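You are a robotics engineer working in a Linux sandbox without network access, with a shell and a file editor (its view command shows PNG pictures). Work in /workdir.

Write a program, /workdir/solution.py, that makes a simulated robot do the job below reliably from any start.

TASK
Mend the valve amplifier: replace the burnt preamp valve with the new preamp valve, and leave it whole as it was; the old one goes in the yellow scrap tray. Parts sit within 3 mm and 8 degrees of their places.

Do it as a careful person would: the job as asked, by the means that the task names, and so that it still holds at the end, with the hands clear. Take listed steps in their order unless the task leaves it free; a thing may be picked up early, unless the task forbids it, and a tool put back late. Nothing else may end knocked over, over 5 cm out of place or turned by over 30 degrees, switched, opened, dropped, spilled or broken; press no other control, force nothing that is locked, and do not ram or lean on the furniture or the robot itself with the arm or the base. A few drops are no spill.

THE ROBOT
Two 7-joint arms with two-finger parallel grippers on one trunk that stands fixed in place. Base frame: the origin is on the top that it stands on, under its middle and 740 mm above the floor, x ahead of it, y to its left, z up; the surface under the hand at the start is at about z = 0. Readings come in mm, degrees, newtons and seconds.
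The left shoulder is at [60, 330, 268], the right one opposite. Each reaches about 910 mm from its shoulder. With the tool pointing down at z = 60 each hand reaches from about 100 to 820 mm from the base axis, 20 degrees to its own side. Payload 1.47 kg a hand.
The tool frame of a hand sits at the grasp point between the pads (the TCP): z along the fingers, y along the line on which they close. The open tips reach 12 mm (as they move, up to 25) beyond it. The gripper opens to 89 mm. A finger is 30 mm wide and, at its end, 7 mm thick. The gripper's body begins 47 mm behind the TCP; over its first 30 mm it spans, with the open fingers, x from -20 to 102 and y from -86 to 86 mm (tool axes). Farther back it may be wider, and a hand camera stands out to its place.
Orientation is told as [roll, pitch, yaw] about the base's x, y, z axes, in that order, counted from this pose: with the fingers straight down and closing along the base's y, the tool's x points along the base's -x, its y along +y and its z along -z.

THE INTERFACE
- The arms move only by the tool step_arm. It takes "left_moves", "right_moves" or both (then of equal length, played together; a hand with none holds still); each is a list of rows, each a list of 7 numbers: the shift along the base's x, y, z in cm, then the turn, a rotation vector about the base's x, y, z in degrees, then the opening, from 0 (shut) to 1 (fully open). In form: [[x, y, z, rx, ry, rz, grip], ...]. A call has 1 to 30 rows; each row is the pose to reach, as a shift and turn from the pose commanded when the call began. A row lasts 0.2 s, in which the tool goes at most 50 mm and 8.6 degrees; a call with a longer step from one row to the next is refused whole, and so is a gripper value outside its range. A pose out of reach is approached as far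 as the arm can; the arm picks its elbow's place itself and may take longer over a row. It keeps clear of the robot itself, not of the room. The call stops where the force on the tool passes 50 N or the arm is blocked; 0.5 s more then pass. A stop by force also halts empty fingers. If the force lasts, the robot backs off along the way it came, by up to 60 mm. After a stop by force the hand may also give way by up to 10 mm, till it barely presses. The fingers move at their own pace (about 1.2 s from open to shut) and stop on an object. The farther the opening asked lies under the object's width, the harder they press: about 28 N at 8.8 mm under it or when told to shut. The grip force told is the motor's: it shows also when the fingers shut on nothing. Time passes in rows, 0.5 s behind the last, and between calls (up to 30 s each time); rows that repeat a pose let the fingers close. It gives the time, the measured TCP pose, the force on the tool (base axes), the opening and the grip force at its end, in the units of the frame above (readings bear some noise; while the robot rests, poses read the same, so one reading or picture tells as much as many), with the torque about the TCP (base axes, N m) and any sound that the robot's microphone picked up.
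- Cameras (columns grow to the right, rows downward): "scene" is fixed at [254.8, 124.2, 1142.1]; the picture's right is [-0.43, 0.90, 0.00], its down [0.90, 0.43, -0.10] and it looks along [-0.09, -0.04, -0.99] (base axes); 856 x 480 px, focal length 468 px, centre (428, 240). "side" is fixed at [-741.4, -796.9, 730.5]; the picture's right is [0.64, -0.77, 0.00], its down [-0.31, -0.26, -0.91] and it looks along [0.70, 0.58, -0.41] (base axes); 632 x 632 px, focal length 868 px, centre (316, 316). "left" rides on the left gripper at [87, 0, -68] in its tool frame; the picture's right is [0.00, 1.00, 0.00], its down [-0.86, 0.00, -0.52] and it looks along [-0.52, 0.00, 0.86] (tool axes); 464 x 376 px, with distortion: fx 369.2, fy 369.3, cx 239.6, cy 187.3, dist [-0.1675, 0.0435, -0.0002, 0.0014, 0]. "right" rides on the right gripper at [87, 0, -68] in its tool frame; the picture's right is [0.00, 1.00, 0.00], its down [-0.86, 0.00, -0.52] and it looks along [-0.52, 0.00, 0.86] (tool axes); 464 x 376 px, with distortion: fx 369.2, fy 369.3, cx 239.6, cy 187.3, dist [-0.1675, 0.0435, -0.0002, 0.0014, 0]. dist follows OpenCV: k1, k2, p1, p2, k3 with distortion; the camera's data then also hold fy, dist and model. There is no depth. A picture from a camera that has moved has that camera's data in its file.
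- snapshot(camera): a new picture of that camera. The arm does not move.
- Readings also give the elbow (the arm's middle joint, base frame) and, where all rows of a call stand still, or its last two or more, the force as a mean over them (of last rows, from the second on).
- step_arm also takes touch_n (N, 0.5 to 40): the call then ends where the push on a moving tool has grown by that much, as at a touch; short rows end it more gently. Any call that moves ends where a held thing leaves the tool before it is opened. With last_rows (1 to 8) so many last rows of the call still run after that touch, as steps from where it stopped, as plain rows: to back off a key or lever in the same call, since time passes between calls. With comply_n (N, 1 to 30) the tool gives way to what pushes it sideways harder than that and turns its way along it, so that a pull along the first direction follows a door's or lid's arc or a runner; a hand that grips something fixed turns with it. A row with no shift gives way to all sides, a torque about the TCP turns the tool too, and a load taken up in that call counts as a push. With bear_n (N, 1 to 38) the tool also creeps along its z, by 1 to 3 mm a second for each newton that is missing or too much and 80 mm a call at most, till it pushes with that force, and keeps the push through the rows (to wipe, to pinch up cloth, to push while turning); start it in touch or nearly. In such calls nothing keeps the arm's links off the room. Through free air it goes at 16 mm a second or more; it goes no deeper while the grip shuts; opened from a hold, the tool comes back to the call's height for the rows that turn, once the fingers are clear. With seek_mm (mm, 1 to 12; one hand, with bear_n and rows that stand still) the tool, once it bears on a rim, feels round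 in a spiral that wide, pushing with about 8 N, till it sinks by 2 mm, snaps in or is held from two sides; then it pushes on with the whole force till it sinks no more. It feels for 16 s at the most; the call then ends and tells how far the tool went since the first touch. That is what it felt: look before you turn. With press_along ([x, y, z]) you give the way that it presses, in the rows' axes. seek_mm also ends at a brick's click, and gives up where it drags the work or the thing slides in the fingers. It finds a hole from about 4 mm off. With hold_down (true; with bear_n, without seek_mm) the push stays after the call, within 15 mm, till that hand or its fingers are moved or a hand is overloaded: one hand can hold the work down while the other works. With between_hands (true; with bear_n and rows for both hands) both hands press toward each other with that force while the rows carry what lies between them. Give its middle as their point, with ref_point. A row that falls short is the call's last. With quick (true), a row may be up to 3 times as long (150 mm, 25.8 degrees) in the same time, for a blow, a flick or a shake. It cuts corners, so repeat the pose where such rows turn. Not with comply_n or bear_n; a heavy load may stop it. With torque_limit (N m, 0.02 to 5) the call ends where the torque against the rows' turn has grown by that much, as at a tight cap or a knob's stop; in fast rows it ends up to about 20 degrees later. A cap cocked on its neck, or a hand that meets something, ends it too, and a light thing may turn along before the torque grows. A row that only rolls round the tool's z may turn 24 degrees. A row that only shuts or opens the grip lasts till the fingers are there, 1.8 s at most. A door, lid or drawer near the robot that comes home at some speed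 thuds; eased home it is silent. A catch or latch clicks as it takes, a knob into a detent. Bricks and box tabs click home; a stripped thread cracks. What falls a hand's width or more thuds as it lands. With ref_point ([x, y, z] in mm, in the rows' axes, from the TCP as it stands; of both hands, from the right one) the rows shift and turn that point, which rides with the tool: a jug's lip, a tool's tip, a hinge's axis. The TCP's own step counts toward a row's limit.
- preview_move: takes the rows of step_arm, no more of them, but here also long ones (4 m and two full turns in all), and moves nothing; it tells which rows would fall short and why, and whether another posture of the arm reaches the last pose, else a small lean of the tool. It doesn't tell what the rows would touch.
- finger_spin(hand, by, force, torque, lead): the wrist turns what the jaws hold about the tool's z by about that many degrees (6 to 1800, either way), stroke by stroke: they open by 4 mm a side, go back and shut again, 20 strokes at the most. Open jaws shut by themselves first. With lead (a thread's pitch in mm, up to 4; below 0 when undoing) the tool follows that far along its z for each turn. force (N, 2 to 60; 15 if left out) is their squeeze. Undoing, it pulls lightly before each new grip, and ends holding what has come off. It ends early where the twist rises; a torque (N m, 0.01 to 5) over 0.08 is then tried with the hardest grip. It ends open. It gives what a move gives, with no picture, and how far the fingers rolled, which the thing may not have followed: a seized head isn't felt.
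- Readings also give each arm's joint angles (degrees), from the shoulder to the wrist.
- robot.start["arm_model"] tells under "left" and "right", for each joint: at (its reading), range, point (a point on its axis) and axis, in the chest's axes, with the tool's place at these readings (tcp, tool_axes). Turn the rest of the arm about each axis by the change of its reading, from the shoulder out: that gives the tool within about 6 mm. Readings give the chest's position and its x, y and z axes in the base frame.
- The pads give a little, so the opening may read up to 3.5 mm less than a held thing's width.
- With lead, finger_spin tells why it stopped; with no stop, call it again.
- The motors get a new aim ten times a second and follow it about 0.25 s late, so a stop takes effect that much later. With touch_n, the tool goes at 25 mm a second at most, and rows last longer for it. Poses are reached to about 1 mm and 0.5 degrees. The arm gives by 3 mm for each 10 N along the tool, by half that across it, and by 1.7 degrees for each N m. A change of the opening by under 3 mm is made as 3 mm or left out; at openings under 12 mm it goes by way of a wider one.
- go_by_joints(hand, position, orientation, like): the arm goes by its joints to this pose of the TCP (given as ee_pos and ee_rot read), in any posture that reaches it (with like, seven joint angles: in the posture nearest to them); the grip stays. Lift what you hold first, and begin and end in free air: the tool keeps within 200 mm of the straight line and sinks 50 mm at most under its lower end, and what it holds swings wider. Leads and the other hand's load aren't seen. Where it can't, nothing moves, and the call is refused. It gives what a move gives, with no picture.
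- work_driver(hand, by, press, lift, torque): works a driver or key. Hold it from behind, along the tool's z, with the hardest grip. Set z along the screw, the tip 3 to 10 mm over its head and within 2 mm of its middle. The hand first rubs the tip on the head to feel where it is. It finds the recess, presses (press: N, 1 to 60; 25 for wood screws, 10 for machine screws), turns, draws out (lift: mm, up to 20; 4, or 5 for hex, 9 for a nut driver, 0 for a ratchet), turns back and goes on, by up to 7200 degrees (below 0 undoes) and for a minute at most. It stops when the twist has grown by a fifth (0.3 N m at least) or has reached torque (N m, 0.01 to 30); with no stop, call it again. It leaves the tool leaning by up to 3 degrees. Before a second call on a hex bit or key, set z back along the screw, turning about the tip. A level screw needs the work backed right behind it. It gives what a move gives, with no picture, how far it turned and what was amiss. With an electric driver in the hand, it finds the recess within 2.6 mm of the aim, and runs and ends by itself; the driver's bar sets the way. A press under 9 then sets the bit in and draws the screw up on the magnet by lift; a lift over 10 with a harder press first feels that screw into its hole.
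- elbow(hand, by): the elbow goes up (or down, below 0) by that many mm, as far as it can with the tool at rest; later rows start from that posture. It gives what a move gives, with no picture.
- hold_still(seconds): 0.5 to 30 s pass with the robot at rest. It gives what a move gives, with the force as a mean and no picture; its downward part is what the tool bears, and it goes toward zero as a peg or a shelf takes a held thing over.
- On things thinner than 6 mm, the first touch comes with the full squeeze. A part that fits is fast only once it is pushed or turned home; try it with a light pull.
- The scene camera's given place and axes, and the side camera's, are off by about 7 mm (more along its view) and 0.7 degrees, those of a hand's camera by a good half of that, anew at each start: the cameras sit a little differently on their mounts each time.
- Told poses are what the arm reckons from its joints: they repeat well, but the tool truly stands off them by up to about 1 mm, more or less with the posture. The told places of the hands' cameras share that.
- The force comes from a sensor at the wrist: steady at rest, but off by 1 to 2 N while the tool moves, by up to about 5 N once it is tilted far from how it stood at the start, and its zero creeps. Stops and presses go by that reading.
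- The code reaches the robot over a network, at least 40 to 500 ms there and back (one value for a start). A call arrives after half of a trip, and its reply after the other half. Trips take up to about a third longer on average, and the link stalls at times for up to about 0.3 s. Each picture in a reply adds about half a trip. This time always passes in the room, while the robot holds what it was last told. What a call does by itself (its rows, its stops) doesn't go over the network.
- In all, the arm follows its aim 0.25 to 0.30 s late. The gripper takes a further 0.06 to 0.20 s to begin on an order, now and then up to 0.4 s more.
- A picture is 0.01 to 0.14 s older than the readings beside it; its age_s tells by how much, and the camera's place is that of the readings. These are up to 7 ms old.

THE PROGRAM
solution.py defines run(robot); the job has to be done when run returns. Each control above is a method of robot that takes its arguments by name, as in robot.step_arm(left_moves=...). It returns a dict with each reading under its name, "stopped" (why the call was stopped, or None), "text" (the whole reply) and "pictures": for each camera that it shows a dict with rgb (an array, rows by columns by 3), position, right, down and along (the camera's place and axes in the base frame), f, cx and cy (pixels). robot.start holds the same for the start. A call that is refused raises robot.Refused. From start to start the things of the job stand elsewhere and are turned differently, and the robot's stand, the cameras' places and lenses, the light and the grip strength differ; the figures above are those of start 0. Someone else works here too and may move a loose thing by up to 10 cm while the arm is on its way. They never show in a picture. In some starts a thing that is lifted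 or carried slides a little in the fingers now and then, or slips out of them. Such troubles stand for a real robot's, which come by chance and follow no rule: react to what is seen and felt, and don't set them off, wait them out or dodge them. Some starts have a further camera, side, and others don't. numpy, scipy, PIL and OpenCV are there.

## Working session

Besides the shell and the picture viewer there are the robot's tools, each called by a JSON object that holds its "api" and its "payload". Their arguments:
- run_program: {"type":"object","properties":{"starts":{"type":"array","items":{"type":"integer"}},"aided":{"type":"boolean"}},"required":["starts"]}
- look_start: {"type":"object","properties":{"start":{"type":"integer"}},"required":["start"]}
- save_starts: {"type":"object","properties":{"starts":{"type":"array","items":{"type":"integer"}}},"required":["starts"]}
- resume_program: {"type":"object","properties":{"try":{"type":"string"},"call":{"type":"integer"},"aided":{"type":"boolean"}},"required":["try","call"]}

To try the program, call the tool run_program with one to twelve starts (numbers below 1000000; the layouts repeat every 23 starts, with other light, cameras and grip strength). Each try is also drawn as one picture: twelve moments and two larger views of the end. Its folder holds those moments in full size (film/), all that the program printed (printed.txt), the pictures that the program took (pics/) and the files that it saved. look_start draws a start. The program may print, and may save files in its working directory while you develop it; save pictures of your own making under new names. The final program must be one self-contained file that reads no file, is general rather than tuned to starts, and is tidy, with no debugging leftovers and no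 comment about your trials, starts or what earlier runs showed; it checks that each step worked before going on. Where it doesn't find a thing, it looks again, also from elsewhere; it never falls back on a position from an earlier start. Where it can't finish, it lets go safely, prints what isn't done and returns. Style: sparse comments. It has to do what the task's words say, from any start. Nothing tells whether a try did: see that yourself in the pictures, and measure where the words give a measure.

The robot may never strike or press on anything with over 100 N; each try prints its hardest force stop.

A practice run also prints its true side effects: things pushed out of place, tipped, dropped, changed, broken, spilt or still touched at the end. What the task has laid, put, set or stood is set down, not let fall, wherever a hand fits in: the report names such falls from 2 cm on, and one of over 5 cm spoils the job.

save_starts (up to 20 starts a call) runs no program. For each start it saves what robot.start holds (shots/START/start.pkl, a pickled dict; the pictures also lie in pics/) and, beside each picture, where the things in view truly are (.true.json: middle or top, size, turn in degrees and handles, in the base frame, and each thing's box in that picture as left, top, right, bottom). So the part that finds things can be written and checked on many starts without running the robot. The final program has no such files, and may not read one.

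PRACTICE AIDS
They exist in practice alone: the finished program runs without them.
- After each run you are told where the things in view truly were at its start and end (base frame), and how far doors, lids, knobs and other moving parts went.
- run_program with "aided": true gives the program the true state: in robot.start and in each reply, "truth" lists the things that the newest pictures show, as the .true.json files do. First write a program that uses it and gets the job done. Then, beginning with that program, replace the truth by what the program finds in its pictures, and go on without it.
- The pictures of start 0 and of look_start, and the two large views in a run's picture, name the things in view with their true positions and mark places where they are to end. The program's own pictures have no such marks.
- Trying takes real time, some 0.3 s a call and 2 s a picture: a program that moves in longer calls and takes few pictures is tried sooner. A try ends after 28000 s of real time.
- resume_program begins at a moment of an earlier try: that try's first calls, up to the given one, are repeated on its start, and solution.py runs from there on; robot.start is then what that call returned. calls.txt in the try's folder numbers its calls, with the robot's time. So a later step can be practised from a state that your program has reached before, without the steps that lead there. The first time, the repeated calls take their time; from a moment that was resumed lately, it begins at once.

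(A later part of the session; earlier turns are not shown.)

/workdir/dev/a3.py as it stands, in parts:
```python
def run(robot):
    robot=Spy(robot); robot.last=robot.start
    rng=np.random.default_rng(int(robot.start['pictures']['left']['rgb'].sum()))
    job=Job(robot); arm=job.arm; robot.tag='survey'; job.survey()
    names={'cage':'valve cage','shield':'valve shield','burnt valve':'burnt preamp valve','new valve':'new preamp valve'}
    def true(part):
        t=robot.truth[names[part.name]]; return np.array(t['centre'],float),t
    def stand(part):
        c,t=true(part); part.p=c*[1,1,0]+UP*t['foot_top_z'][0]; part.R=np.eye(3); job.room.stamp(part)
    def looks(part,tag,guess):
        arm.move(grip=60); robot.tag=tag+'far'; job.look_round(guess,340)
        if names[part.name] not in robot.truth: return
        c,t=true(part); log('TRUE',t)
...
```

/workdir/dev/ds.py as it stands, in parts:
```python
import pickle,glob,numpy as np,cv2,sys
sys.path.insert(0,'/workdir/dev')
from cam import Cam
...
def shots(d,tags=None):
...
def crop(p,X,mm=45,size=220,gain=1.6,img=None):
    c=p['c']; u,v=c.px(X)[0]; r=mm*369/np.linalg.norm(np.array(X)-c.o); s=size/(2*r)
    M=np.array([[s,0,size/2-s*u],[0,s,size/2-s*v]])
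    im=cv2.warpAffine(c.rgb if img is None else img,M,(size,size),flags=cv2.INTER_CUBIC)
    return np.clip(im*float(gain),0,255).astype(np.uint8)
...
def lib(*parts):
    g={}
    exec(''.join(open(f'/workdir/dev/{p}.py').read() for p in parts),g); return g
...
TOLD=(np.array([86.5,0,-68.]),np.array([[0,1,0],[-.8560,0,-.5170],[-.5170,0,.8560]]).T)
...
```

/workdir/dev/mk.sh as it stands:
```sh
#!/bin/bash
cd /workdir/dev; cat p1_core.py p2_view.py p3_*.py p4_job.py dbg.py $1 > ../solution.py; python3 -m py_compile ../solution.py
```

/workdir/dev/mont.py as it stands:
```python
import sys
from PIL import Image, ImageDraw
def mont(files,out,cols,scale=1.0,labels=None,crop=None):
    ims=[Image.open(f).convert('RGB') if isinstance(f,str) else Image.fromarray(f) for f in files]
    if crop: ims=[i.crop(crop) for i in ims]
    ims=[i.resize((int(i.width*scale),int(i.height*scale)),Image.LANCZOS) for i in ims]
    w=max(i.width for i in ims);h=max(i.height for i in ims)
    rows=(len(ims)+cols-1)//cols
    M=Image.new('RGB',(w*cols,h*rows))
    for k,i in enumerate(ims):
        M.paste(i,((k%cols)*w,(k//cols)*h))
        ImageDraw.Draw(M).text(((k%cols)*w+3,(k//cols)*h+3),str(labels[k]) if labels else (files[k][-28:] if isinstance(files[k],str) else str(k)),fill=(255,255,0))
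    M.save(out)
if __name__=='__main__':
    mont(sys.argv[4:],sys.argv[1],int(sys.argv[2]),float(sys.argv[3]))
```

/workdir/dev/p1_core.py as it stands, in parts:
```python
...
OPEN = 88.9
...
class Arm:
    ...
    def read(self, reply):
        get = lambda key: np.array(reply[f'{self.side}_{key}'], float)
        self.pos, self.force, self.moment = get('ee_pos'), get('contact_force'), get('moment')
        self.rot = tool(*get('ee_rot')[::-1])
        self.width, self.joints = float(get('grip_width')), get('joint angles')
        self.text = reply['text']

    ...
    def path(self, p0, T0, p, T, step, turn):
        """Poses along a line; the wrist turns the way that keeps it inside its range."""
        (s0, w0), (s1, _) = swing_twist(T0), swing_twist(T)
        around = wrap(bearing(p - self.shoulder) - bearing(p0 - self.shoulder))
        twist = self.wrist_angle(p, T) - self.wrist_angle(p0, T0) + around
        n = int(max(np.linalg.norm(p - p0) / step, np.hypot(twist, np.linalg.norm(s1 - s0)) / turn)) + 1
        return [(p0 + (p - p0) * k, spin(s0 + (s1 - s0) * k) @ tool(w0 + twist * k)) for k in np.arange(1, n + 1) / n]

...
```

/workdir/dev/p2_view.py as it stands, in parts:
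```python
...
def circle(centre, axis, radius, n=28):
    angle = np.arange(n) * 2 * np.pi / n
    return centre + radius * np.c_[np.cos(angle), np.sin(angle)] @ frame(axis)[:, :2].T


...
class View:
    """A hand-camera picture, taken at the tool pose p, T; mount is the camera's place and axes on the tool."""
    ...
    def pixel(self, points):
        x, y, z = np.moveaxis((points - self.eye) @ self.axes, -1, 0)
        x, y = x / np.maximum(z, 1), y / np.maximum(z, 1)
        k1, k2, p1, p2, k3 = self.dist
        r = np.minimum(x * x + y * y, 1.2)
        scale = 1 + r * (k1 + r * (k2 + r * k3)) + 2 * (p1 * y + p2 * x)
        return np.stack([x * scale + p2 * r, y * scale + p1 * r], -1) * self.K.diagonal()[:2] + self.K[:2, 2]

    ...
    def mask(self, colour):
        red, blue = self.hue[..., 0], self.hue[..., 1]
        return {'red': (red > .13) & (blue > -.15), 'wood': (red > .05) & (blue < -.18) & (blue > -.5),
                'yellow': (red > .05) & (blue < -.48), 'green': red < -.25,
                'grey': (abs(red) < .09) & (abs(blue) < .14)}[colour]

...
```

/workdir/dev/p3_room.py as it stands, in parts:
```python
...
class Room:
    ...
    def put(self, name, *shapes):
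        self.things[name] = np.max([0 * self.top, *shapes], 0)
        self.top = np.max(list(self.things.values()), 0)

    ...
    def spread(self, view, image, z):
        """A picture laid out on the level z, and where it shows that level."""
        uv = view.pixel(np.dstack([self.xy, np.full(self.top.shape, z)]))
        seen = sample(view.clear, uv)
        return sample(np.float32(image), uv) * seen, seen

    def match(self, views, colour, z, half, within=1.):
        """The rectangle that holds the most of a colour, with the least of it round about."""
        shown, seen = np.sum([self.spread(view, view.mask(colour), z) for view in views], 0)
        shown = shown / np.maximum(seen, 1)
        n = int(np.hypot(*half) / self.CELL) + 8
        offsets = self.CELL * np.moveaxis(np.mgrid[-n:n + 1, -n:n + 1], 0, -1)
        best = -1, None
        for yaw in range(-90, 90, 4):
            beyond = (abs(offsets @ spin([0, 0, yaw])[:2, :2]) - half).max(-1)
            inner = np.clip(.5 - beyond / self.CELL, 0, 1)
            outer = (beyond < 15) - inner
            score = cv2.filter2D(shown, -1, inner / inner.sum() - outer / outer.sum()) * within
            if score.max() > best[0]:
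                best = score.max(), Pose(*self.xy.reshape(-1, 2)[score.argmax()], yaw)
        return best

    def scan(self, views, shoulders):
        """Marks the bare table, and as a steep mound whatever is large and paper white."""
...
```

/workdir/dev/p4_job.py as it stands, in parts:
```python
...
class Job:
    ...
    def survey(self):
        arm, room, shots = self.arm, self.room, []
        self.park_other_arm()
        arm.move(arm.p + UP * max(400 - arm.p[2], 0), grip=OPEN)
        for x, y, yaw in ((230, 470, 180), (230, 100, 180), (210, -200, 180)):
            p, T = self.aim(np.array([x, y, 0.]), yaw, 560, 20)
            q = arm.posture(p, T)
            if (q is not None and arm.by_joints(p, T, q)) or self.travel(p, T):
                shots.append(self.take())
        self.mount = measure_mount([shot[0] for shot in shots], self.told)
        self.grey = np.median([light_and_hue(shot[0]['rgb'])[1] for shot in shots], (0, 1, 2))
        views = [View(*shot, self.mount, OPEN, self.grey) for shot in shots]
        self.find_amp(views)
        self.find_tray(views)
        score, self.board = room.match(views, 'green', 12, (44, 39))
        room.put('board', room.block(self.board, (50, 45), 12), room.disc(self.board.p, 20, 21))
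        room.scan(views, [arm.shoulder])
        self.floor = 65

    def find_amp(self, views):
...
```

{"api": "run_program", "payload": {"starts": [37,38,40,41,42,43,44,45,30,33,51], "aided": true}}

```text
start 37: the program ran to its end; ended at 39 s after 43 calls; force stops 0; side effects: none; picture: runs/014_start37/film.png
truly, at the start (base frame, mm): new preamp valve middle [117.0, -235.0, 39.0], turned 1.0 degrees; power valve middle [135.0, 20.0, 100.0], turned -90.0 degrees; rectifier valve middle [135.0, -36.0, 96.0], turned -90.0 degrees; valve shield middle [135.0, 76.0, 89.0], turned -90.0 degrees; valve cage middle [135.0, 20.0, 115.0], turned -90.0 degrees; yellow scrap tray top [265.0, -332.0, 4.0], turned 90.0 degrees; amplifier leaflet middle [447.0, 83.0, 133.0], turned -87.0 degrees; blue mini plug middle [374.0, -328.0, 5.0], turned 90.0 degrees; blue mini plug middle [374.0, -292.0, 5.0], turned 90.0 degrees; yellow scrap tray middle [265.0, -332.0, 13.0], turned -90.0 degrees; blue mini plug middle [374.0, -258.0, 5.0], turned 90.0 degrees; blue mini plug middle [374.0, -222.0, 5.0], turned 90.0 degrees; blue harness lead middle [449.0, -309.0, 2.0]; blue mini plug middle [374.0, -188.0, 5.0], turned 90.0 degrees; blue harness lead middle [449.0, -239.0, 2.0]; blue mini plug middle [374.0, -152.0, 5.0], turned 90.0 degrees
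truly, at the end (base frame, mm): new preamp valve middle [117.0, -235.0, 39.0], turned 1.0 degrees; power valve middle [135.0, 20.0, 100.0], turned -90.0 degrees; rectifier valve middle [135.0, -36.0, 96.0], turned -90.0 degrees; valve shield middle [135.0, 76.0, 89.0], turned -90.0 degrees; valve cage middle [135.0, 20.0, 115.0], turned -90.0 degrees; yellow scrap tray top [265.0, -332.0, 4.0], turned 90.0 degrees; spare valve board middle [113.0, -206.0, 11.0], turned -97.0 degrees; yellow scrap tray middle [265.0, -332.0, 13.0], turned -90.0 degrees; blue mini plug middle [374.0, -222.0, 5.0], turned 90.0 degrees; blue mini plug middle [374.0, -188.0, 5.0], turned 90.0 degrees; valve amplifier middle [158.0, 20.0, 59.0], turned -90.0 degrees; blue mini plug middle [374.0, -258.0, 5.0], turned 90.0 degrees; blue mini plug middle [374.0, -152.0, 5.0], turned 90.0 degrees; blue mini plug middle [374.0, -292.0, 5.0], turned 90.0 degrees; blue mini plug middle [374.0, -328.0, 5.0], turned 90.0 degrees; blue harness lead middle [449.0, -239.0, 2.0]

start 38: the program ran to its end; ended at 38 s after 33 calls; force stops 0; side effects: none; picture: runs/014_start38/film.png
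truly, at the start (base frame, mm): new preamp valve middle [104.0, -179.0, 39.0], turned -86.0 degrees; valve cage middle [135.0, 20.0, 115.0], turned -90.0 degrees; yellow scrap tray top [265.0, -332.0, 4.0], turned 90.0 degrees; amplifier leaflet middle [466.0, 103.0, 133.0], turned -92.0 degrees; blue mini plug middle [374.0, -292.0, 5.0], turned 90.0 degrees; blue mini plug middle [374.0, -258.0, 5.0], turned 90.0 degrees; blue mini plug middle [374.0, -328.0, 5.0], turned 90.0 degrees; blue mini plug middle [374.0, -222.0, 5.0], turned 90.0 degrees; valve amplifier middle [158.0, 20.0, 59.0], turned -90.0 degrees; blue mini plug middle [374.0, -188.0, 5.0], turned 90.0 degrees; yellow scrap tray middle [265.0, -332.0, 13.0], turned -90.0 degrees; blue harness lead middle [449.0, -309.0, 2.0]; blue harness lead middle [449.0, -239.0, 2.0]; blue mini plug middle [374.0, -152.0, 5.0], turned 90.0 degrees; blue harness lead middle [449.0, -169.0, 2.0]; spare valve board middle [109.0, -214.0, 11.0], turned -80.0 degrees
truly, at the end (base frame, mm): new preamp valve middle [104.0, -179.0, 39.0], turned -86.0 degrees; valve cage middle [135.0, 20.0, 115.0], turned -90.0 degrees; yellow scrap tray top [265.0, -332.0, 4.0], turned 90.0 degrees; spare valve board middle [109.0, -214.0, 11.0], turned -80.0 degrees; valve amplifier middle [158.0, 20.0, 59.0], turned -90.0 degrees; yellow scrap tray middle [265.0, -332.0, 13.0], turned -90.0 degrees; blue mini plug middle [374.0, -152.0, 5.0], turned 90.0 degrees; blue mini plug middle [374.0, -188.0, 5.0], turned 90.0 degrees; blue mini plug middle [374.0, -222.0, 5.0], turned 90.0 degrees; blue mini plug middle [374.0, -258.0, 5.0], turned 90.0 degrees; blue mini plug middle [374.0, -292.0, 5.0], turned 90.0 degrees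; blue mini plug middle [374.0, -328.0, 5.0], turned 90.0 degrees; blue harness lead middle [449.0, -169.0, 2.0]; blue harness lead middle [449.0, -239.0, 2.0]; blue harness lead middle [449.0, -309.0, 2.0]

start 40: the program ran to its end; ended at 51 s after 45 calls; force stops 0; side effects: none; picture: runs/014_start40/film.png
truly, at the start (base frame, mm): new preamp valve middle [131.0, -238.0, 39.0], turned 111.0 degrees; rectifier valve middle [135.0, -36.0, 96.0], turned -90.0 degrees; valve cage middle [135.0, 20.0, 115.0], turned -90.0 degrees; yellow scrap tray top [265.0, -332.0, 4.0], turned 90.0 degrees; amplifier leaflet middle [445.0, 134.0, 133.0], turned -94.0 degrees; valve amplifier middle [158.0, 20.0, 59.0], turned -90.0 degrees; blue mini plug middle [374.0, -292.0, 5.0], turned 90.0 degrees; blue mini plug middle [374.0, -328.0, 5.0], turned 90.0 degrees; blue mini plug middle [374.0, -258.0, 5.0], turned 90.0 degrees; yellow scrap tray middle [265.0, -332.0, 13.0], turned -90.0 degrees; blue mini plug middle [374.0, -222.0, 5.0], turned 90.0 degrees; blue harness lead middle [449.0, -309.0, 2.0]; blue mini plug middle [374.0, -188.0, 5.0], turned 90.0 degrees; blue harness lead middle [449.0, -239.0, 2.0]; blue mini plug middle [374.0, -152.0, 5.0], turned 90.0 degrees; blue harness lead middle [449.0, -169.0, 2.0]
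truly, at the end (base frame, mm): new preamp valve middle [131.0, -238.0, 39.0], turned 111.0 degrees; rectifier valve middle [135.0, -36.0, 96.0], turned -90.0 degrees; valve cage middle [135.0, 20.0, 115.0], turned -90.0 degrees; yellow scrap tray top [265.0, -332.0, 4.0], turned 90.0 degrees; spare valve board middle [116.0, -203.0, 11.0], turned -80.0 degrees; yellow scrap tray middle [265.0, -332.0, 13.0], turned -90.0 degrees; blue mini plug middle [374.0, -222.0, 5.0], turned 90.0 degrees; blue mini plug middle [374.0, -258.0, 5.0], turned 90.0 degrees; blue mini plug middle [374.0, -292.0, 5.0], turned 90.0 degrees; valve amplifier middle [158.0, 20.0, 59.0], turned -90.0 degrees; blue mini plug middle [374.0, -328.0, 5.0], turned 90.0 degrees; blue harness lead middle [449.0, -239.0, 2.0]; blue harness lead middle [449.0, -169.0, 2.0]; blue harness lead middle [449.0, -309.0, 2.0]; amplifier leaflet middle [445.0, 134.0, 133.0], turned -94.0 degrees

start 41: the program ran to its end; ended at 41 s after 33 calls; force stops 0; side effects: none; picture: runs/014_start41/film.png
truly, at the start (base frame, mm): new preamp valve middle [35.0, -217.0, 10.0], turned 95.0 degrees; valve cage middle [135.0, 20.0, 115.0], turned -90.0 degrees; yellow scrap tray top [265.0, -332.0, 4.0], turned 90.0 degrees; amplifier leaflet middle [447.0, 123.0, 133.0], turned -94.0 degrees; valve amplifier middle [158.0, 20.0, 59.0], turned -90.0 degrees; blue mini plug middle [374.0, -292.0, 5.0], turned 90.0 degrees; blue mini plug middle [374.0, -328.0, 5.0], turned 90.0 degrees; blue mini plug middle [374.0, -258.0, 5.0], turned 90.0 degrees; blue mini plug middle [374.0, -222.0, 5.0], turned 90.0 degrees; yellow scrap tray middle [265.0, -332.0, 13.0], turned -90.0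 degrees; blue mini plug middle [374.0, -152.0, 5.0], turned 90.0 degrees; blue harness lead middle [449.0, -309.0, 2.0]; blue mini plug middle [374.0, -188.0, 5.0], turned 90.0 degrees; blue harness lead middle [449.0, -239.0, 2.0]; blue harness lead middle [449.0, -169.0, 2.0]; spare valve board middle [126.0, -211.0, 11.0], turned -80.0 degrees
truly, at the end (base frame, mm): new preamp valve middle [35.0, -217.0, 10.0], turned 95.0 degrees; valve cage middle [135.0, 20.0, 115.0], turned -90.0 degrees; yellow scrap tray top [265.0, -332.0, 4.0], turned 90.0 degrees; spare valve board middle [126.0, -211.0, 11.0], turned -80.0 degrees; valve amplifier middle [158.0, 20.0, 59.0], turned -90.0 degrees; yellow scrap tray middle [265.0, -332.0, 13.0], turned -90.0 degrees; blue mini plug middle [374.0, -222.0, 5.0], turned 90.0 degrees; blue mini plug middle [374.0, -188.0, 5.0], turned 90.0 degrees; blue mini plug middle [374.0, -258.0, 5.0], turned 90.0 degrees; blue mini plug middle [374.0, -152.0, 5.0], turned 90.0 degrees; blue mini plug middle [374.0, -292.0, 5.0], turned 90.0 degrees; blue mini plug middle [374.0, -328.0, 5.0], turned 90.0 degrees

start 42: the program ran to its end; ended at 52 s after 31 calls; force stops 0; side effects: none; picture: runs/014_start42/film.png
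truly, at the start (base frame, mm): new preamp valve middle [195.0, -240.0, 10.0], turned 97.0 degrees; power valve middle [135.0, 20.0, 100.0], turned -90.0 degrees; rectifier valve middle [135.0, -36.0, 96.0], turned -90.0 degrees; valve shield middle [135.0, 76.0, 89.0], turned -90.0 degrees; valve cage middle [135.0, 20.0, 115.0], turned -90.0 degrees; yellow scrap tray top [265.0, -332.0, 4.0], turned 90.0 degrees; amplifier leaflet middle [443.0, 84.0, 133.0], turned -87.0 degrees; valve amplifier middle [158.0, 20.0, 59.0], turned -90.0 degrees; blue mini plug middle [374.0, -292.0, 5.0], turned 90.0 degrees; blue mini plug middle [374.0, -258.0, 5.0], turned 90.0 degrees; blue mini plug middle [374.0, -152.0, 5.0], turned 90.0 degrees; blue mini plug middle [374.0, -328.0, 5.0], turned 90.0 degrees; blue mini plug middle [374.0, -222.0, 5.0], turned 90.0 degrees; blue mini plug middle [374.0, -188.0, 5.0], turned 90.0 degrees; blue harness lead middle [449.0, -309.0, 2.0]; blue harness lead middle [449.0, -239.0, 2.0]
truly, at the end (base frame, mm): new preamp valve middle [195.0, -240.0, 10.0], turned 97.0 degrees; power valve middle [135.0, 20.0, 100.0], turned -90.0 degrees; rectifier valve middle [135.0, -36.0, 96.0], turned -90.0 degrees; valve shield middle [135.0, 76.0, 89.0], turned -90.0 degrees; valve cage middle [135.0, 20.0, 115.0], turned -90.0 degrees; yellow scrap tray top [265.0, -332.0, 4.0], turned 90.0 degrees; spare valve board middle [102.0, -213.0, 11.0], turned -91.0 degrees; yellow scrap tray middle [265.0, -332.0, 13.0], turned -90.0 degrees; blue mini plug middle [374.0, -222.0, 5.0], turned 90.0 degrees; blue mini plug middle [374.0, -258.0, 5.0], turned 90.0 degrees; blue mini plug middle [374.0, -188.0, 5.0], turned 90.0 degrees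; blue mini plug middle [374.0, -292.0, 5.0], turned 90.0 degrees; blue mini plug middle [374.0, -328.0, 5.0], turned 90.0 degrees; blue harness lead middle [449.0, -239.0, 2.0]; valve amplifier middle [158.0, 20.0, 59.0], turned -90.0 degrees; blue harness lead middle [449.0, -169.0, 2.0]

start 43: the program ran to its end; ended at 38 s after 29 calls; force stops 0; side effects: none; picture: runs/014_start43/film.png
truly, at the start (base frame, mm): new preamp valve middle [108.0, -210.0, 27.0], turned 6.0 degrees; power valve middle [135.0, 70.0, 100.0], turned -90.0 degrees; rectifier valve middle [135.0, 14.0, 96.0], turned -90.0 degrees; valve shield middle [135.0, 126.0, 89.0], turned -90.0 degrees; valve cage middle [135.0, 70.0, 115.0], turned -90.0 degrees; yellow scrap tray top [265.0, -282.0, 4.0], turned 90.0 degrees; amplifier leaflet middle [444.0, 186.0, 133.0], turned -93.0 degrees; blue mini plug middle [374.0, -172.0, 5.0], turned 90.0 degrees; blue mini plug middle [374.0, -138.0, 5.0], turned 90.0 degrees; blue mini plug middle [374.0, -208.0, 5.0], turned 90.0 degrees; blue mini plug middle [374.0, -102.0, 5.0], turned 90.0 degrees; blue mini plug middle [374.0, -242.0, 5.0], turned 90.0 degrees; blue harness lead middle [449.0, -189.0, 2.0]; blue harness lead middle [449.0, -119.0, 2.0]; blue mini plug middle [374.0, -278.0, 5.0], turned 90.0 degrees; valve amplifier middle [158.0, 70.0, 59.0], turned -90.0 degrees
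truly, at the end (base frame, mm): new preamp valve middle [108.0, -210.0, 27.0], turned 6.0 degrees; power valve middle [135.0, 70.0, 100.0], turned -90.0 degrees; rectifier valve middle [135.0, 14.0, 96.0], turned -90.0 degrees; valve shield middle [135.0, 126.0, 89.0], turned -90.0 degrees; valve cage middle [135.0, 70.0, 115.0], turned -90.0 degrees; yellow scrap tray top [265.0, -282.0, 4.0], turned 90.0 degrees; spare valve board middle [116.0, -149.0, 11.0], turned -98.0 degrees; yellow scrap tray middle [265.0, -282.0, 13.0], turned -90.0 degrees; valve amplifier middle [158.0, 70.0, 59.0], turned -90.0 degrees; blue mini plug middle [374.0, -172.0, 5.0], turned 90.0 degrees; blue mini plug middle [374.0, -138.0, 5.0], turned 90.0 degrees; blue mini plug middle [374.0, -208.0, 5.0], turned 90.0 degrees; blue mini plug middle [374.0, -102.0, 5.0], turned 90.0 degrees; blue mini plug middle [374.0, -242.0, 5.0], turned 90.0 degrees; blue mini plug middle [374.0, -278.0, 5.0], turned 90.0 degrees; blue harness lead middle [449.0, -189.0, 2.0]

start 44: the program ran to its end; ended at 39 s after 31 calls; force stops 0; side effects: none; picture: runs/014_start44/film.png
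truly, at the start (base frame, mm): new preamp valve middle [146.0, -201.0, 39.0], turned 45.0 degrees; power valve middle [135.0, 20.0, 100.0], turned -90.0 degrees; rectifier valve middle [135.0, -36.0, 96.0], turned -90.0 degrees; valve shield middle [135.0, 76.0, 89.0], turned -90.0 degrees; valve cage middle [135.0, 20.0, 115.0], turned -90.0 degrees; yellow scrap tray top [265.0, -332.0, 4.0], turned 90.0 degrees; amplifier leaflet middle [464.0, 131.0, 133.0], turned -85.0 degrees; blue mini plug middle [374.0, -328.0, 5.0], turned 90.0 degrees; blue mini plug middle [374.0, -292.0, 5.0], turned 90.0 degrees; blue mini plug middle [374.0, -258.0, 5.0], turned 90.0 degrees; yellow scrap tray middle [265.0, -332.0, 13.0], turned -90.0 degrees; valve amplifier middle [158.0, 20.0, 59.0], turned -90.0 degrees; blue mini plug middle [374.0, -222.0, 5.0], turned 90.0 degrees; blue harness lead middle [449.0, -309.0, 2.0]; blue mini plug middle [374.0, -188.0, 5.0], turned 90.0 degrees; blue harness lead middle [449.0, -239.0, 2.0]
truly, at the end (base frame, mm): new preamp valve middle [146.0, -201.0, 39.0], turned 45.0 degrees; power valve middle [135.0, 20.0, 100.0], turned -90.0 degrees; rectifier valve middle [135.0, -36.0, 96.0], turned -90.0 degrees; valve shield middle [135.0, 76.0, 89.0], turned -90.0 degrees; valve cage middle [135.0, 20.0, 115.0], turned -90.0 degrees; yellow scrap tray top [265.0, -332.0, 4.0], turned 90.0 degrees; spare valve board middle [110.0, -197.0, 11.0], turned -89.0 degrees; yellow scrap tray middle [265.0, -332.0, 13.0], turned -90.0 degrees; valve amplifier middle [158.0, 20.0, 59.0], turned -90.0 degrees; blue mini plug middle [374.0, -188.0, 5.0], turned 90.0 degrees; blue mini plug middle [374.0, -222.0, 5.0], turned 90.0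 degrees; blue mini plug middle [374.0, -152.0, 5.0], turned 90.0 degrees; blue mini plug middle [374.0, -258.0, 5.0], turned 90.0 degrees; blue mini plug middle [374.0, -292.0, 5.0], turned 90.0 degrees; blue mini plug middle [374.0, -328.0, 5.0], turned 90.0 degrees; blue harness lead middle [449.0, -169.0, 2.0]

start 45: the program ran to its end; ended at 61 s after 41 calls; force stops 0; side effects: none; picture: runs/014_start45/film.png
truly, at the start (base frame, mm): new preamp valve middle [156.0, -260.0, 39.0], turned 83.0 degrees; power valve middle [135.0, 20.0, 100.0], turned -90.0 degrees; rectifier valve middle [135.0, -36.0, 96.0], turned -90.0 degrees; valve cage middle [135.0, 20.0, 115.0], turned -90.0 degrees; yellow scrap tray top [265.0, -332.0, 4.0], turned 90.0 degrees; amplifier leaflet middle [459.0, 124.0, 133.0], turned -87.0 degrees; blue mini plug middle [374.0, -328.0, 5.0], turned 90.0 degrees; blue harness lead middle [449.0, -309.0, 2.0]; blue mini plug middle [374.0, -292.0, 5.0], turned 90.0 degrees; blue mini plug middle [374.0, -258.0, 5.0], turned 90.0 degrees; yellow scrap tray middle [265.0, -332.0, 13.0], turned -90.0 degrees; blue harness lead middle [449.0, -239.0, 2.0]; blue mini plug middle [374.0, -222.0, 5.0], turned 90.0 degrees
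truly, at the end (base frame, mm): new preamp valve middle [156.0, -260.0, 39.0], turned 83.0 degrees; power valve middle [135.0, 20.0, 100.0], turned -90.0 degrees; rectifier valve middle [135.0, -36.0, 96.0], turned -90.0 degrees; valve cage middle [135.0, 20.0, 115.0], turned -90.0 degrees; yellow scrap tray top [265.0, -332.0, 4.0], turned 90.0 degrees; spare valve board middle [130.0, -218.0, 11.0], turned -85.0 degrees; yellow scrap tray middle [265.0, -332.0, 13.0], turned -90.0 degrees; blue mini plug middle [374.0, -258.0, 5.0], turned 90.0 degrees; blue mini plug middle [374.0, -222.0, 5.0], turned 90.0 degrees; blue mini plug middle [374.0, -292.0, 5.0], turned 90.0 degrees; blue mini plug middle [374.0, -188.0, 5.0], turned 90.0 degrees; blue mini plug middle [374.0, -328.0, 5.0], turned 90.0 degrees; blue mini plug middle [374.0, -152.0, 5.0], turned 90.0 degrees; valve amplifier middle [158.0, 20.0, 59.0], turned -90.0 degrees; blue harness lead middle [449.0, -239.0, 2.0]; blue harness lead middle [449.0, -309.0, 2.0]

start 30: the program ran to its end; ended at 44 s after 46 calls; force stops 0; side effects: none; picture: runs/014_start30/film.png
truly, at the start (base frame, mm): new preamp valve middle [67.0, -219.0, 39.0], turned -20.0 degrees; power valve middle [135.0, 20.0, 100.0], turned -90.0 degrees; rectifier valve middle [135.0, -36.0, 96.0], turned -90.0 degrees; valve shield middle [135.0, 76.0, 89.0], turned -90.0 degrees; valve cage middle [135.0, 20.0, 115.0], turned -90.0 degrees; yellow scrap tray top [265.0, -332.0, 4.0], turned 90.0 degrees; amplifier leaflet middle [456.0, 154.0, 133.0], turned -69.0 degrees; blue mini plug middle [374.0, -258.0, 5.0], turned 90.0 degrees; blue mini plug middle [374.0, -222.0, 5.0], turned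 90.0 degrees; valve amplifier middle [158.0, 20.0, 59.0], turned -90.0 degrees; blue mini plug middle [374.0, -292.0, 5.0], turned 90.0 degrees; blue mini plug middle [374.0, -188.0, 5.0], turned 90.0 degrees; yellow scrap tray middle [265.0, -332.0, 13.0], turned -90.0 degrees; blue mini plug middle [374.0, -152.0, 5.0], turned 90.0 degrees; blue mini plug middle [374.0, -328.0, 5.0], turned 90.0 degrees; blue harness lead middle [449.0, -170.0, 2.0]
truly, at the end (base frame, mm): new preamp valve middle [67.0, -219.0, 39.0], turned -20.0 degrees; power valve middle [135.0, 20.0, 100.0], turned -90.0 degrees; rectifier valve middle [135.0, -36.0, 96.0], turned -90.0 degrees; valve shield middle [135.0, 76.0, 89.0], turned -90.0 degrees; valve cage middle [135.0, 20.0, 115.0], turned -90.0 degrees; yellow scrap tray top [265.0, -332.0, 4.0], turned 90.0 degrees; spare valve board middle [102.0, -213.0, 11.0], turned -92.0 degrees; valve amplifier middle [158.0, 20.0, 59.0], turned -90.0 degrees; yellow scrap tray middle [265.0, -332.0, 13.0], turned -90.0 degrees; blue mini plug middle [374.0, -188.0, 5.0], turned 90.0 degrees; blue mini plug middle [374.0, -152.0, 5.0], turned 90.0 degrees; blue mini plug middle [374.0, -222.0, 5.0], turned 90.0 degrees; blue mini plug middle [374.0, -258.0, 5.0], turned 90.0 degrees; blue mini plug middle [374.0, -292.0, 5.0], turned 90.0 degrees; blue mini plug middle [374.0, -328.0, 5.0], turned 90.0 degrees; blue harness lead middle [449.0, -170.0, 2.0]

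start 33: the program ran to its end; ended at 39 s after 31 calls; force stops 0; side effects: none; picture: runs/014_start33/film.png
truly, at the start (base frame, mm): new preamp valve middle [43.0, -174.0, 27.0], turned 100.0 degrees; valve cage middle [135.0, 70.0, 115.0], turned -90.0 degrees; yellow scrap tray top [265.0, -282.0, 4.0], turned 90.0 degrees; amplifier leaflet middle [445.0, 136.0, 133.0], turned -90.0 degrees; blue mini plug middle [374.0, -138.0, 5.0], turned 90.0 degrees; blue mini plug middle [374.0, -172.0, 5.0], turned 90.0 degrees; blue mini plug middle [374.0, -102.0, 5.0], turned 90.0 degrees; blue mini plug middle [374.0, -208.0, 5.0], turned 90.0 degrees; blue mini plug middle [374.0, -242.0, 5.0], turned 90.0 degrees; blue harness lead middle [449.0, -119.0, 2.0]; blue harness lead middle [449.0, -189.0, 2.0]; blue mini plug middle [374.0, -278.0, 5.0], turned 90.0 degrees; blue harness lead middle [449.0, -259.0, 2.0]; yellow scrap tray middle [265.0, -282.0, 13.0], turned -90.0 degrees; valve amplifier middle [158.0, 70.0, 59.0], turned -90.0 degrees
truly, at the end (base frame, mm): new preamp valve middle [43.0, -174.0, 27.0], turned 100.0 degrees; valve cage middle [135.0, 70.0, 115.0], turned -90.0 degrees; yellow scrap tray top [265.0, -282.0, 4.0], turned 90.0 degrees; spare valve board middle [98.0, -213.0, 11.0], turned -103.0 degrees; yellow scrap tray middle [265.0, -282.0, 13.0], turned -90.0 degrees; valve amplifier middle [158.0, 70.0, 59.0], turned -90.0 degrees; blue mini plug middle [374.0, -172.0, 5.0], turned 90.0 degrees; blue mini plug middle [374.0, -208.0, 5.0], turned 90.0 degrees; blue mini plug middle [374.0, -138.0, 5.0], turned 90.0 degrees; blue mini plug middle [374.0, -242.0, 5.0], turned 90.0 degrees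; blue mini plug middle [374.0, -102.0, 5.0], turned 90.0 degrees; blue mini plug middle [374.0, -278.0, 5.0], turned 90.0 degrees

start 51: the program ran to its end; ended at 43 s after 33 calls; force stops 0; side effects: none; picture: runs/014_start51/film.png
truly, at the start (base frame, mm): new preamp valve middle [112.0, -139.0, 24.0], turned 14.0 degrees; power valve middle [135.0, 20.0, 100.0], turned -90.0 degrees; rectifier valve middle [135.0, -36.0, 96.0], turned -90.0 degrees; valve shield middle [135.0, 76.0, 89.0], turned -90.0 degrees; valve cage middle [135.0, 20.0, 115.0], turned -90.0 degrees; yellow scrap tray top [265.0, -332.0, 4.0], turned 90.0 degrees; amplifier leaflet middle [443.0, 118.0, 133.0], turned -92.0 degrees; valve amplifier middle [158.0, 20.0, 59.0], turned -90.0 degrees; blue mini plug middle [374.0, -222.0, 5.0], turned 90.0 degrees; blue mini plug middle [374.0, -188.0, 5.0], turned 90.0 degrees; blue mini plug middle [374.0, -258.0, 5.0], turned 90.0 degrees; blue mini plug middle [374.0, -152.0, 5.0], turned 90.0 degrees; blue mini plug middle [374.0, -292.0, 5.0], turned 90.0 degrees; blue mini plug middle [374.0, -328.0, 5.0], turned 90.0 degrees; blue harness lead middle [449.0, -239.0, 2.0]; blue harness lead middle [449.0, -169.0, 2.0]
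truly, at the end (base frame, mm): new preamp valve middle [112.0, -139.0, 24.0], turned 14.0 degrees; power valve middle [135.0, 20.0, 100.0], turned -90.0 degrees; rectifier valve middle [135.0, -36.0, 96.0], turned -90.0 degrees; valve shield middle [135.0, 76.0, 89.0], turned -90.0 degrees; valve cage middle [135.0, 20.0, 115.0], turned -90.0 degrees; yellow scrap tray top [265.0, -332.0, 4.0], turned 90.0 degrees; spare valve board middle [88.0, -213.0, 11.0], turned -89.0 degrees; valve amplifier middle [158.0, 20.0, 59.0], turned -90.0 degrees; yellow scrap tray middle [265.0, -332.0, 13.0], turned -90.0 degrees; blue mini plug middle [374.0, -152.0, 5.0], turned 90.0 degrees; blue mini plug middle [374.0, -188.0, 5.0], turned 90.0 degrees; blue mini plug middle [374.0, -222.0, 5.0], turned 90.0 degrees; blue mini plug middle [374.0, -258.0, 5.0], turned 90.0 degrees; blue mini plug middle [374.0, -292.0, 5.0], turned 90.0 degrees; blue mini plug middle [374.0, -328.0, 5.0], turned 90.0 degrees; blue harness lead middle [449.0, -169.0, 2.0]
```

```bash
cd /workdir/dev; python3 - <<'E'
s=open('p4_job.py').read()
s=s.replace('''        views = [View(*shot, self.mount, OPEN, self.grey) for shot in shots]
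        self.find_amp(views)''','''        self.map_table([View(*shot, self.mount, OPEN, self.grey) for shot in shots])

    def map_table(self, views):
        room = self.room
        self.find_amp(views)''')
s=s.replace("room.scan(views, [arm.shoulder])","room.scan(views, [self.arm.shoulder])")
s=s.replace("        arm, room, shots = self.arm, self.room, []\n        self.park","        arm, shots = self.arm, []\n        self.park")
open('p4_job.py','w').write(s)
E
cat > cases.py <<'E'
import sys,pickle,os; sys.path.insert(0,'/workdir/dev')
from ds import *
import types
g=lib('p1_core','p2_view','p3_room','p3_sparts','p4_job'); g['log']=lambda *a:None
N={'v':'new preamp valve','d':'new preamp valve','s':'valve shield','o':'burnt preamp valve'}
START=pickle.load(open('/workdir/shots/0/start.pkl','rb'))
def offline(d):
    """mount, grey, room things for a run"""
    f=f'/tmp/cache_{d}.pkl'
    if os.path.exists(f): return pickle.load(open(f,'rb'))
    S=[p for p in shots(d) if p['tag']=='survey']
    job=g['Job'](types.SimpleNamespace(start=START))
    job.mount=g['measure_mount']([p['pic'] for p in S],TOLD)
    job.grey=np.median([g['light_and_hue'](p['pic']['rgb'])[1] for p in S],(0,1,2))
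    job.map_table([mkview(p,job.mount,job.grey) for p in S])
    out=dict(mount=job.mount,grey=job.grey,things={k:v.astype(np.float16) for k,v in job.room.things.items()},bare=job.room.bare,amp=(*job.amp.p[:2],job.amp.yaw))
    pickle.dump(out,open(f,'wb')); return out
def mkview(p,mount,grey):
    q=p['pic']; T=np.array([q[k] for k in('right','down','along')]).T@TOLD[1].T
    v=g['View'](q,np.array(p['pos'],float),T,mount,p['w'],grey); v.info=p; return v
def load(d,tags):
    o=offline(d); return [mkview(p,o['mount'],o['grey']) for p in shots(d,tags)]
def room_of(d,cage=True):
    o=offline(d); r=g['Room'](); r.things={k:v.astype(float) for k,v in o['things'].items()}; r.bare=o['bare']
    r.put('x' if cage else 'cage'); return r
RUNS=[d.split('/')[-1] for d in sorted(glob.glob('/workdir/runs/01[0-4]_*'))]
def cases(runs=RUNS):
    for d in runs:
        P=pickle.load(open(f'/workdir/runs/{d}/pics.pkl','rb'))
        for k in 'vsod':
            T=[t for p in P if p['tag'] in(k+'far',k+'near') for t in p['truth'] if t['name']==N[k]]
            if T: yield d,k,T[-1]
E
cd /workdir; python3 - <<'E'
import sys; sys.path.insert(0,'dev')
from cases import *
ims=[];lab=[]
for d,k,t in cases():
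    o=offline(d)
    if t['tilt']<10: continue
    V=load(d,[k+'near']) or load(d,[k+'far'])
    c=np.array(t['centre']); y=np.radians(t['yaw']+90); ti=np.radians(t['tilt']); a=np.array([np.cos(y)*np.sin(ti),np.sin(y)*np.sin(ti),np.cos(ti)])
    for v in (V[0],V[-1]):
        im=v.info['pic']['rgb'].copy(); u=v.pixel(c+a*33); cv2.circle(im,(int(u[0]),int(u[1])),3,(0,255,0),-1)
        ims.append(crop(v.info,c,48,125,1.5,im)); lab.append(f"{d[1:3]}_{d[9:]}{k}")
mont(ims,'/tmp/a.png',14,1,lab)
print([(d[9:],np.round(offline(d)['amp'],1).tolist()) for d in RUNS])
E
```

```text
[('18', [133.7, 23.9, -0.5]), ('5', [135.4, 18.9, -0.0]), ('18', [132.6, -30.4, -7.8]), ('0', [137.7, 19.0, -0.0]), ('4', [135.0, 69.2, -0.1]), ('11', [135.8, 16.0, 0.1]), ('12', [139.6, 21.8, -0.1]), ('2', [136.6, 68.5, 0.2]), ('23', [135.4, 20.4, -0.0]), ('5', [135.5, 18.8, 0.0]), ('6', [137.4, 67.7, 0.1]), ('8', [134.6, 22.2, -0.4]), ('9', [133.7, 20.1, -0.1]), ('30', [134.3, -35.9, -7.7]), ('33', [136.0, 69.7, 0.1]), ('37', [135.8, 21.2, -0.1]), ('38', [136.9, 20.2, -0.2]), ('40', [132.6, -33.8, -7.7]), ('41', [131.9, -35.8, -6.4]), ('42', [136.6, 20.0, -0.0]), ('43', [138.9, 70.5, -0.2]), ('44', [136.9, 18.8, 0.1]), ('45', [136.5, 19.4, -0.1]), ('51', [137.7, 19.3, 0.1])]
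```

View /tmp/a.png

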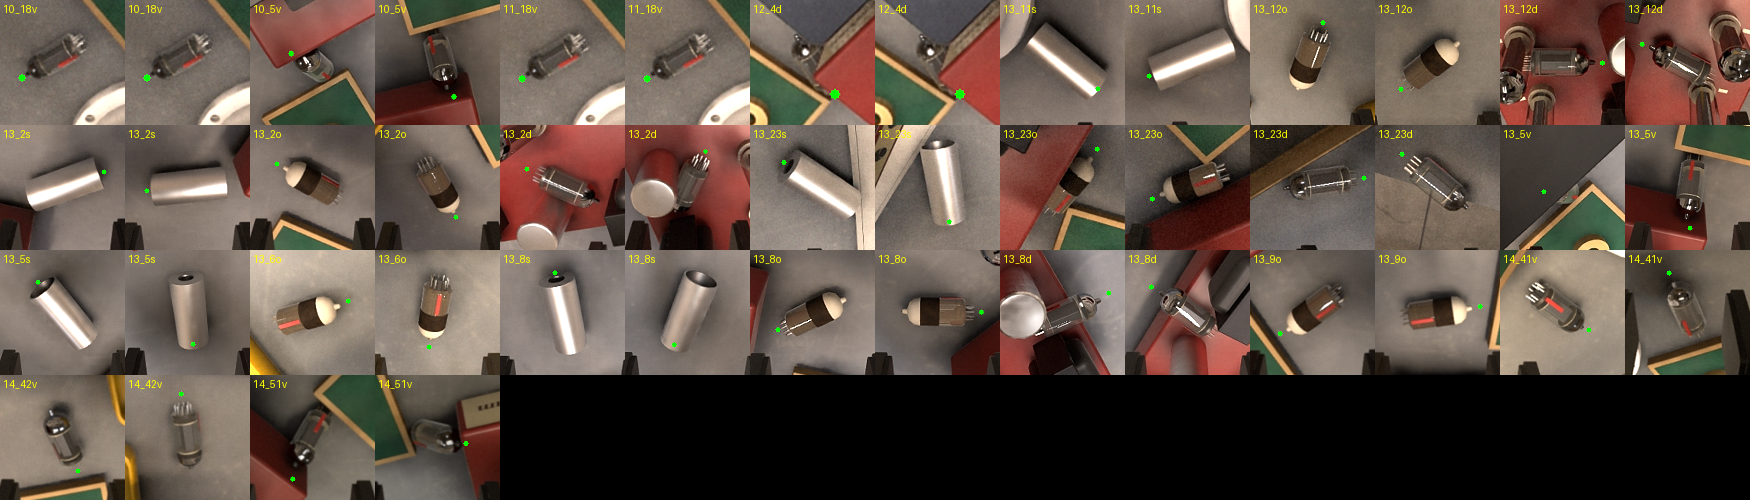

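```bash
cd /workdir; grep -h "^amp" runs/011*/log.txt runs/014_start{30,40,41}/log.txt; python3 - <<'E'
import sys; sys.path.insert(0,'dev')
from cases import *
ims=[]
for d in ['011_start18','014_start30','014_start40','014_start37']:
    V=load(d,['survey']); r=g['Room']()
    shown,seen=np.sum([r.spread(v,v.mask('red'),50) for v in V],0)
    s,p=r.match(V,'red',50,(72,142)); print(d,s,p.p,p.yaw)
    ims.append(np.uint8(np.dstack([shown/np.maximum(seen,1)*255,seen*40,seen*0]))[40:200,90:330][::-1,::-1].repeat(2,0).repeat(2,1))
    ims.append(np.uint8(np.clip(V[1].rgb*1.5,0,255)))
mont(ims,'/tmp/a.png',4,1)
E
```

```text
amp 0.43954042 [133.73  24.15  -0.29] 0.61
amp 0.4256607 [134.15 -36.37  -7.59] 0.18
amp 0.44767675 [132.57 -34.14  -7.57] 0.16
amp 0.438176 [ 1.3309e+02  2.0420e+01 -6.0000e-02] 0.69
011_start18 0.43889034 [177. -30.   0.] -10
014_start30 0.42517 [180. -39.   0.] -10
014_start40 0.44796434 [177. -33.   0.] -10
014_start37 0.45142385 [174.  18.   0.] -2
```

View /tmp/a.png

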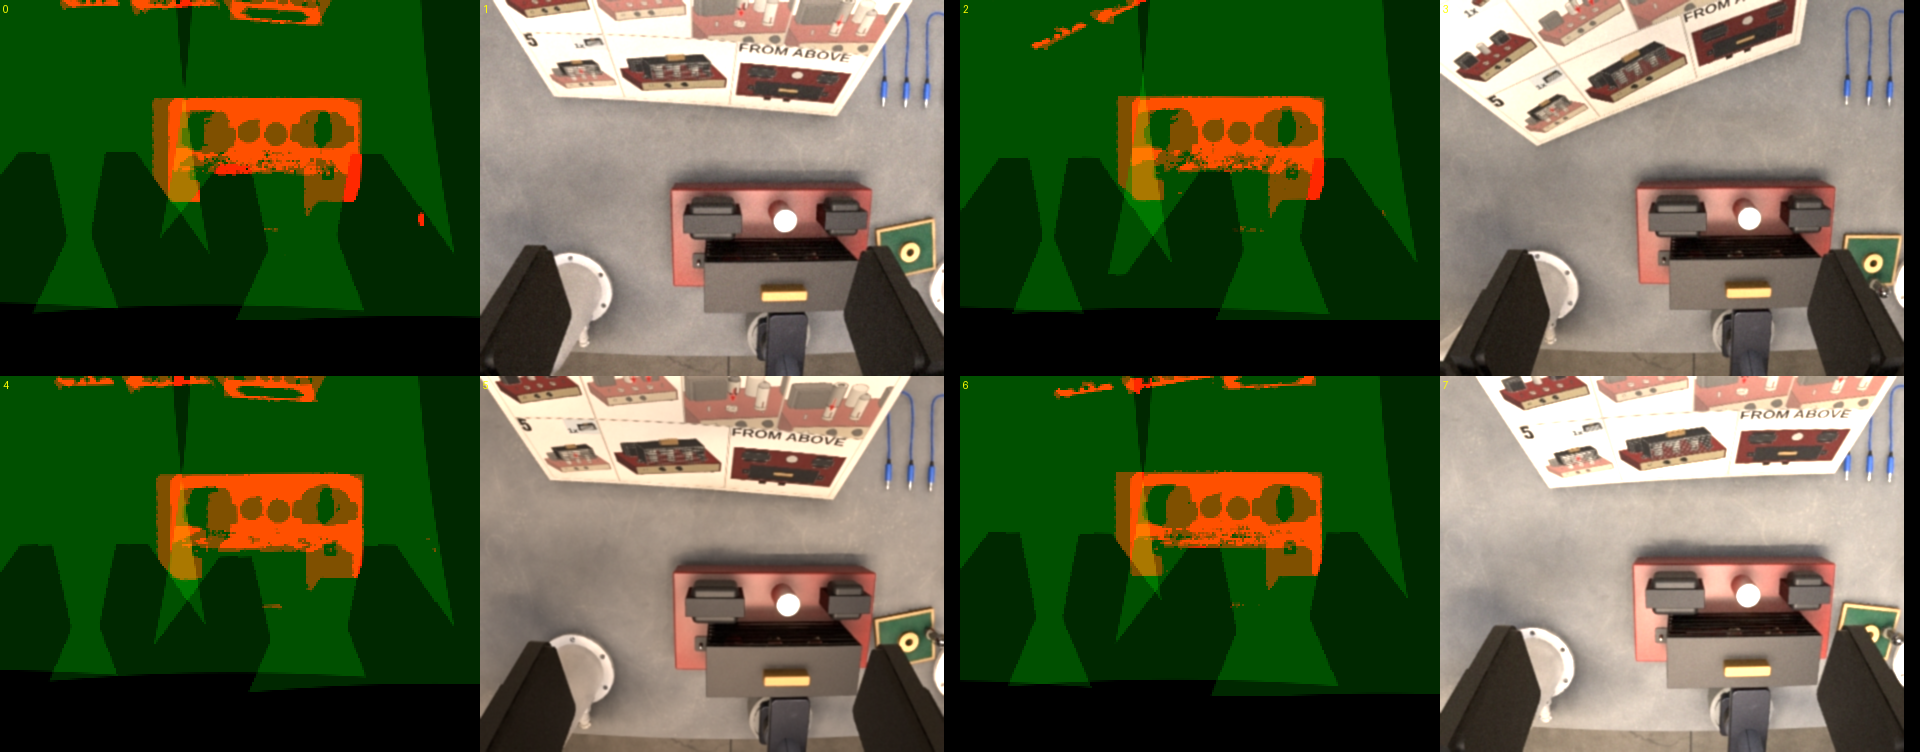

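```bash
cd /workdir; sed -i 's|inner / inner.sum() - outer / outer.sum()) \* within|inner / inner.sum() - .3 * outer / outer.sum())|; s|def match(self, views, colour, z, half, within=1.):|def match(self, views, colour, z, half):|' dev/p3_room.py; rm /tmp/cache_*; python3 - <<'E'
import sys; sys.path.insert(0,'dev')
from cases import *
np.set_printoptions(precision=1,suppress=True)
for d in RUNS:
    L=[]; g['log']=lambda *a:L.append(a)
    o=offline(d); V=load(d,['survey']); r=g['Room'](); T={}
    for v in V: T.update(v.info['t'])
    s,p=r.match(V,'red',50,(72,142)); sb,b=r.match(V,'green',12,(44,39))
    C=np.array(T['valve cage']['centre']); B=T.get('spare valve board'); Y=T['yellow scrap tray_top']
    print(d[4:].ljust(8),'%.2f'%s,p.p[:2]-C[:2]-[29.5,0],p.yaw,'fit',L[0][2]-[*C[:2],0],'%.2f'%L[0][3],'tray %.2f'%L[1][1],L[1][2][:2]-Y['top'][:2],L[1][3],'board %.2f'%sb,b.p[:2]-B['centre'][:2],b.yaw-B['yaw'])
E
```

```text
Traceback (most recent call last):
  File "<stdin>", line 10, in <module>
TypeError: 'NoneType' object is not subscriptable
```

```bash
cd /workdir; rm /tmp/cache_*; cat > dev/t_map.py <<'E'
import sys; sys.path.insert(0,'dev')
from cases import *
np.set_printoptions(precision=1,suppress=True)
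for d in RUNS:
    L=[]; g['log']=lambda *a:L.append(a)
    o=offline(d); V=load(d,['survey']); r=g['Room'](); T={}
    for p in pickle.load(open(f'/workdir/runs/{d}/pics.pkl','rb'))[:9][::-1]: T.update({t['name']+('_top' if 'top' in t else ''):t for t in p['truth']})
    s,p=r.match(V,'red',50,(72,142)); sb,b=r.match(V,'green',12,(44,39))
    C=np.array(T['valve cage']['centre']); B=T.get('spare valve board',dict(centre=[0,0],yaw=0)); Y=T['yellow scrap tray_top']
    print(d[4:].ljust(8),'%.2f'%s,p.p[:2]-C[:2]-[29.5,0],p.yaw,'fit',L[0][2]-[*C[:2],0],'%.2f'%L[0][3],'tray %.2f'%L[1][1],L[1][2][:2]-Y['top'][:2],L[1][3],'board %.2f'%sb,b.p[:2]-B['centre'][:2],b.yaw-B['yaw'])
E
python3 dev/t_map.py
```

```text
start18  0.59 [6.5 1. ] -2 fit [-1.3  3.9 -0.5] 0.64 tray 0.96 [-4.  5.] -2 board 0.72 [-3.  4.] -2.0
start5   0.58 [ 9.5 -5. ] -2 fit [ 0.4 -1.1 -0. ] 0.63 tray 0.96 [-1. -1.] -2 board 0.73 [-1. -3.] -1.0
start18  0.57 [6.5 1. ] -2 fit [-1.3  3.8 -0.2] 0.58 tray 0.96 [-4.  2.] -2 board 0.71 [-3.  4.] 2.0
start0   0.54 [12.5 -5. ] -2 fit [ 2.7 -1.  -0. ] 0.57 tray 0.96 [ 2. -1.] -2 board 0.63 [ 3. -2.] -1.0
start4   0.62 [ 9.5 -4. ] -2 fit [ 0.  -0.8 -0.1] 0.66 tray 0.95 [-1.  0.] 2 board 0.75 [0. 0.] -2.0
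start11  0.56 [ 9.5 -8. ] -2 fit [ 0.8 -4.   0.1] 0.60 tray 0.96 [ 2. -4.] 2 board 0.72 [ 2. -4.] 1.0
start12  0.56 [15.5  1. ] -2 fit [ 4.6  1.8 -0.1] 0.50 tray 0.96 [5. 2.] -2 board 0.72 [5. 4.] 2.0
start2   0.60 [12.5 -4. ] 2 fit [ 1.6 -1.5  0.2] 0.60 tray 0.95 [2. 0.] 2 board 0.68 [ 2. -3.] 179.0
start23  0.56 [ 9.5 -2. ] -2 fit [ 0.4  0.4 -0. ] 0.64 tray 0.96 [ 2. -1.] -2 board 0.64 [0. 1.] -1.0
start5   0.58 [ 9.5 -5. ] -2 fit [ 0.5 -1.2  0. ] 0.67 tray 0.96 [-1. -1.] 2 board 0.73 [2. 0.] -1.0
start6   0.62 [12.5 -4. ] -2 fit [ 2.4 -2.3  0.1] 0.63 tray 0.95 [5. 0.] 2 board 0.68 [ 4. -1.] 180.0
start8   0.55 [9.5 1. ] -2 fit [-0.3  2.2 -0.4] 0.68 tray 0.96 [-1.  2.] -2 board 0.68 [-1.  2.] 1.0
start9   0.55 [ 9.5 -2. ] -2 fit [-1.3  0.1 -0.1] 0.66 tray 0.96 [-1. -1.] 2 board 0.69 [ 1. -2.] 179.0
start30  0.54 [ 9.5 -5. ] -2 fit [ 0.4 -1.2 -0. ] 0.59 tray 0.96 [-1. -1.] 2 board 0.69 [ 0. -3.] 2.0
start33  0.60 [ 9.5 -1. ] -2 fit [ 1.  -0.3  0.1] 0.67 tray 0.95 [2. 0.] 2 board 0.74 [1. 0.] 181.0
start37  0.57 [ 9.5 -2. ] -2 fit [ 0.8  1.2 -0.1] 0.63 tray 0.96 [2. 2.] 2 board 0.64 [1. 2.] 179.0
start38  0.53 [12.5 -2. ] -2 fit [ 1.9  0.2 -0.2] 0.65 tray 0.96 [ 2. -1.] 2 board 0.62 [2. 1.] 2.0
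start40  0.57 [ 9.5 -2. ] -2 fit [-2.1  0.4  0.1] 0.64 tray 0.96 [-4. -1.] 2 board 0.67 [-2. -1.] -2.0
start41  0.56 [ 6.5 -2. ] -2 fit [-1.8  0.5 -0.2] 0.64 tray 0.96 [-4. -1.] 2 board 0.72 [-3.  1.] -2.0
start42  0.56 [12.5 -2. ] -2 fit [ 1.6 -0.  -0. ] 0.60 tray 0.96 [ 2. -1.] 2 board 0.68 [0. 0.] 177.0
start43  0.60 [12.5 -1. ] -2 fit [ 3.9  0.5 -0.2] 0.61 tray 0.94 [5. 0.] -2 board 0.75 [ 4. -1.] 180.0
start44  0.54 [12.5 -5. ] -2 fit [ 1.9 -1.2  0.1] 0.61 tray 0.96 [ 2. -1.] 2 board 0.61 [ 4. -1.] -1.0
start45  0.55 [ 9.5 -5. ] -2 fit [ 1.5 -0.6 -0.1] 0.62 tray 0.96 [ 2. -1.] 2 board 0.68 [ 2. -1.] -1.0
start51  0.56 [12.5 -2. ] -2 fit [ 2.7 -0.7  0.1] 0.58 tray 0.96 [ 2. -1.] 2 board 0.67 [5. 0.] -1.0
```

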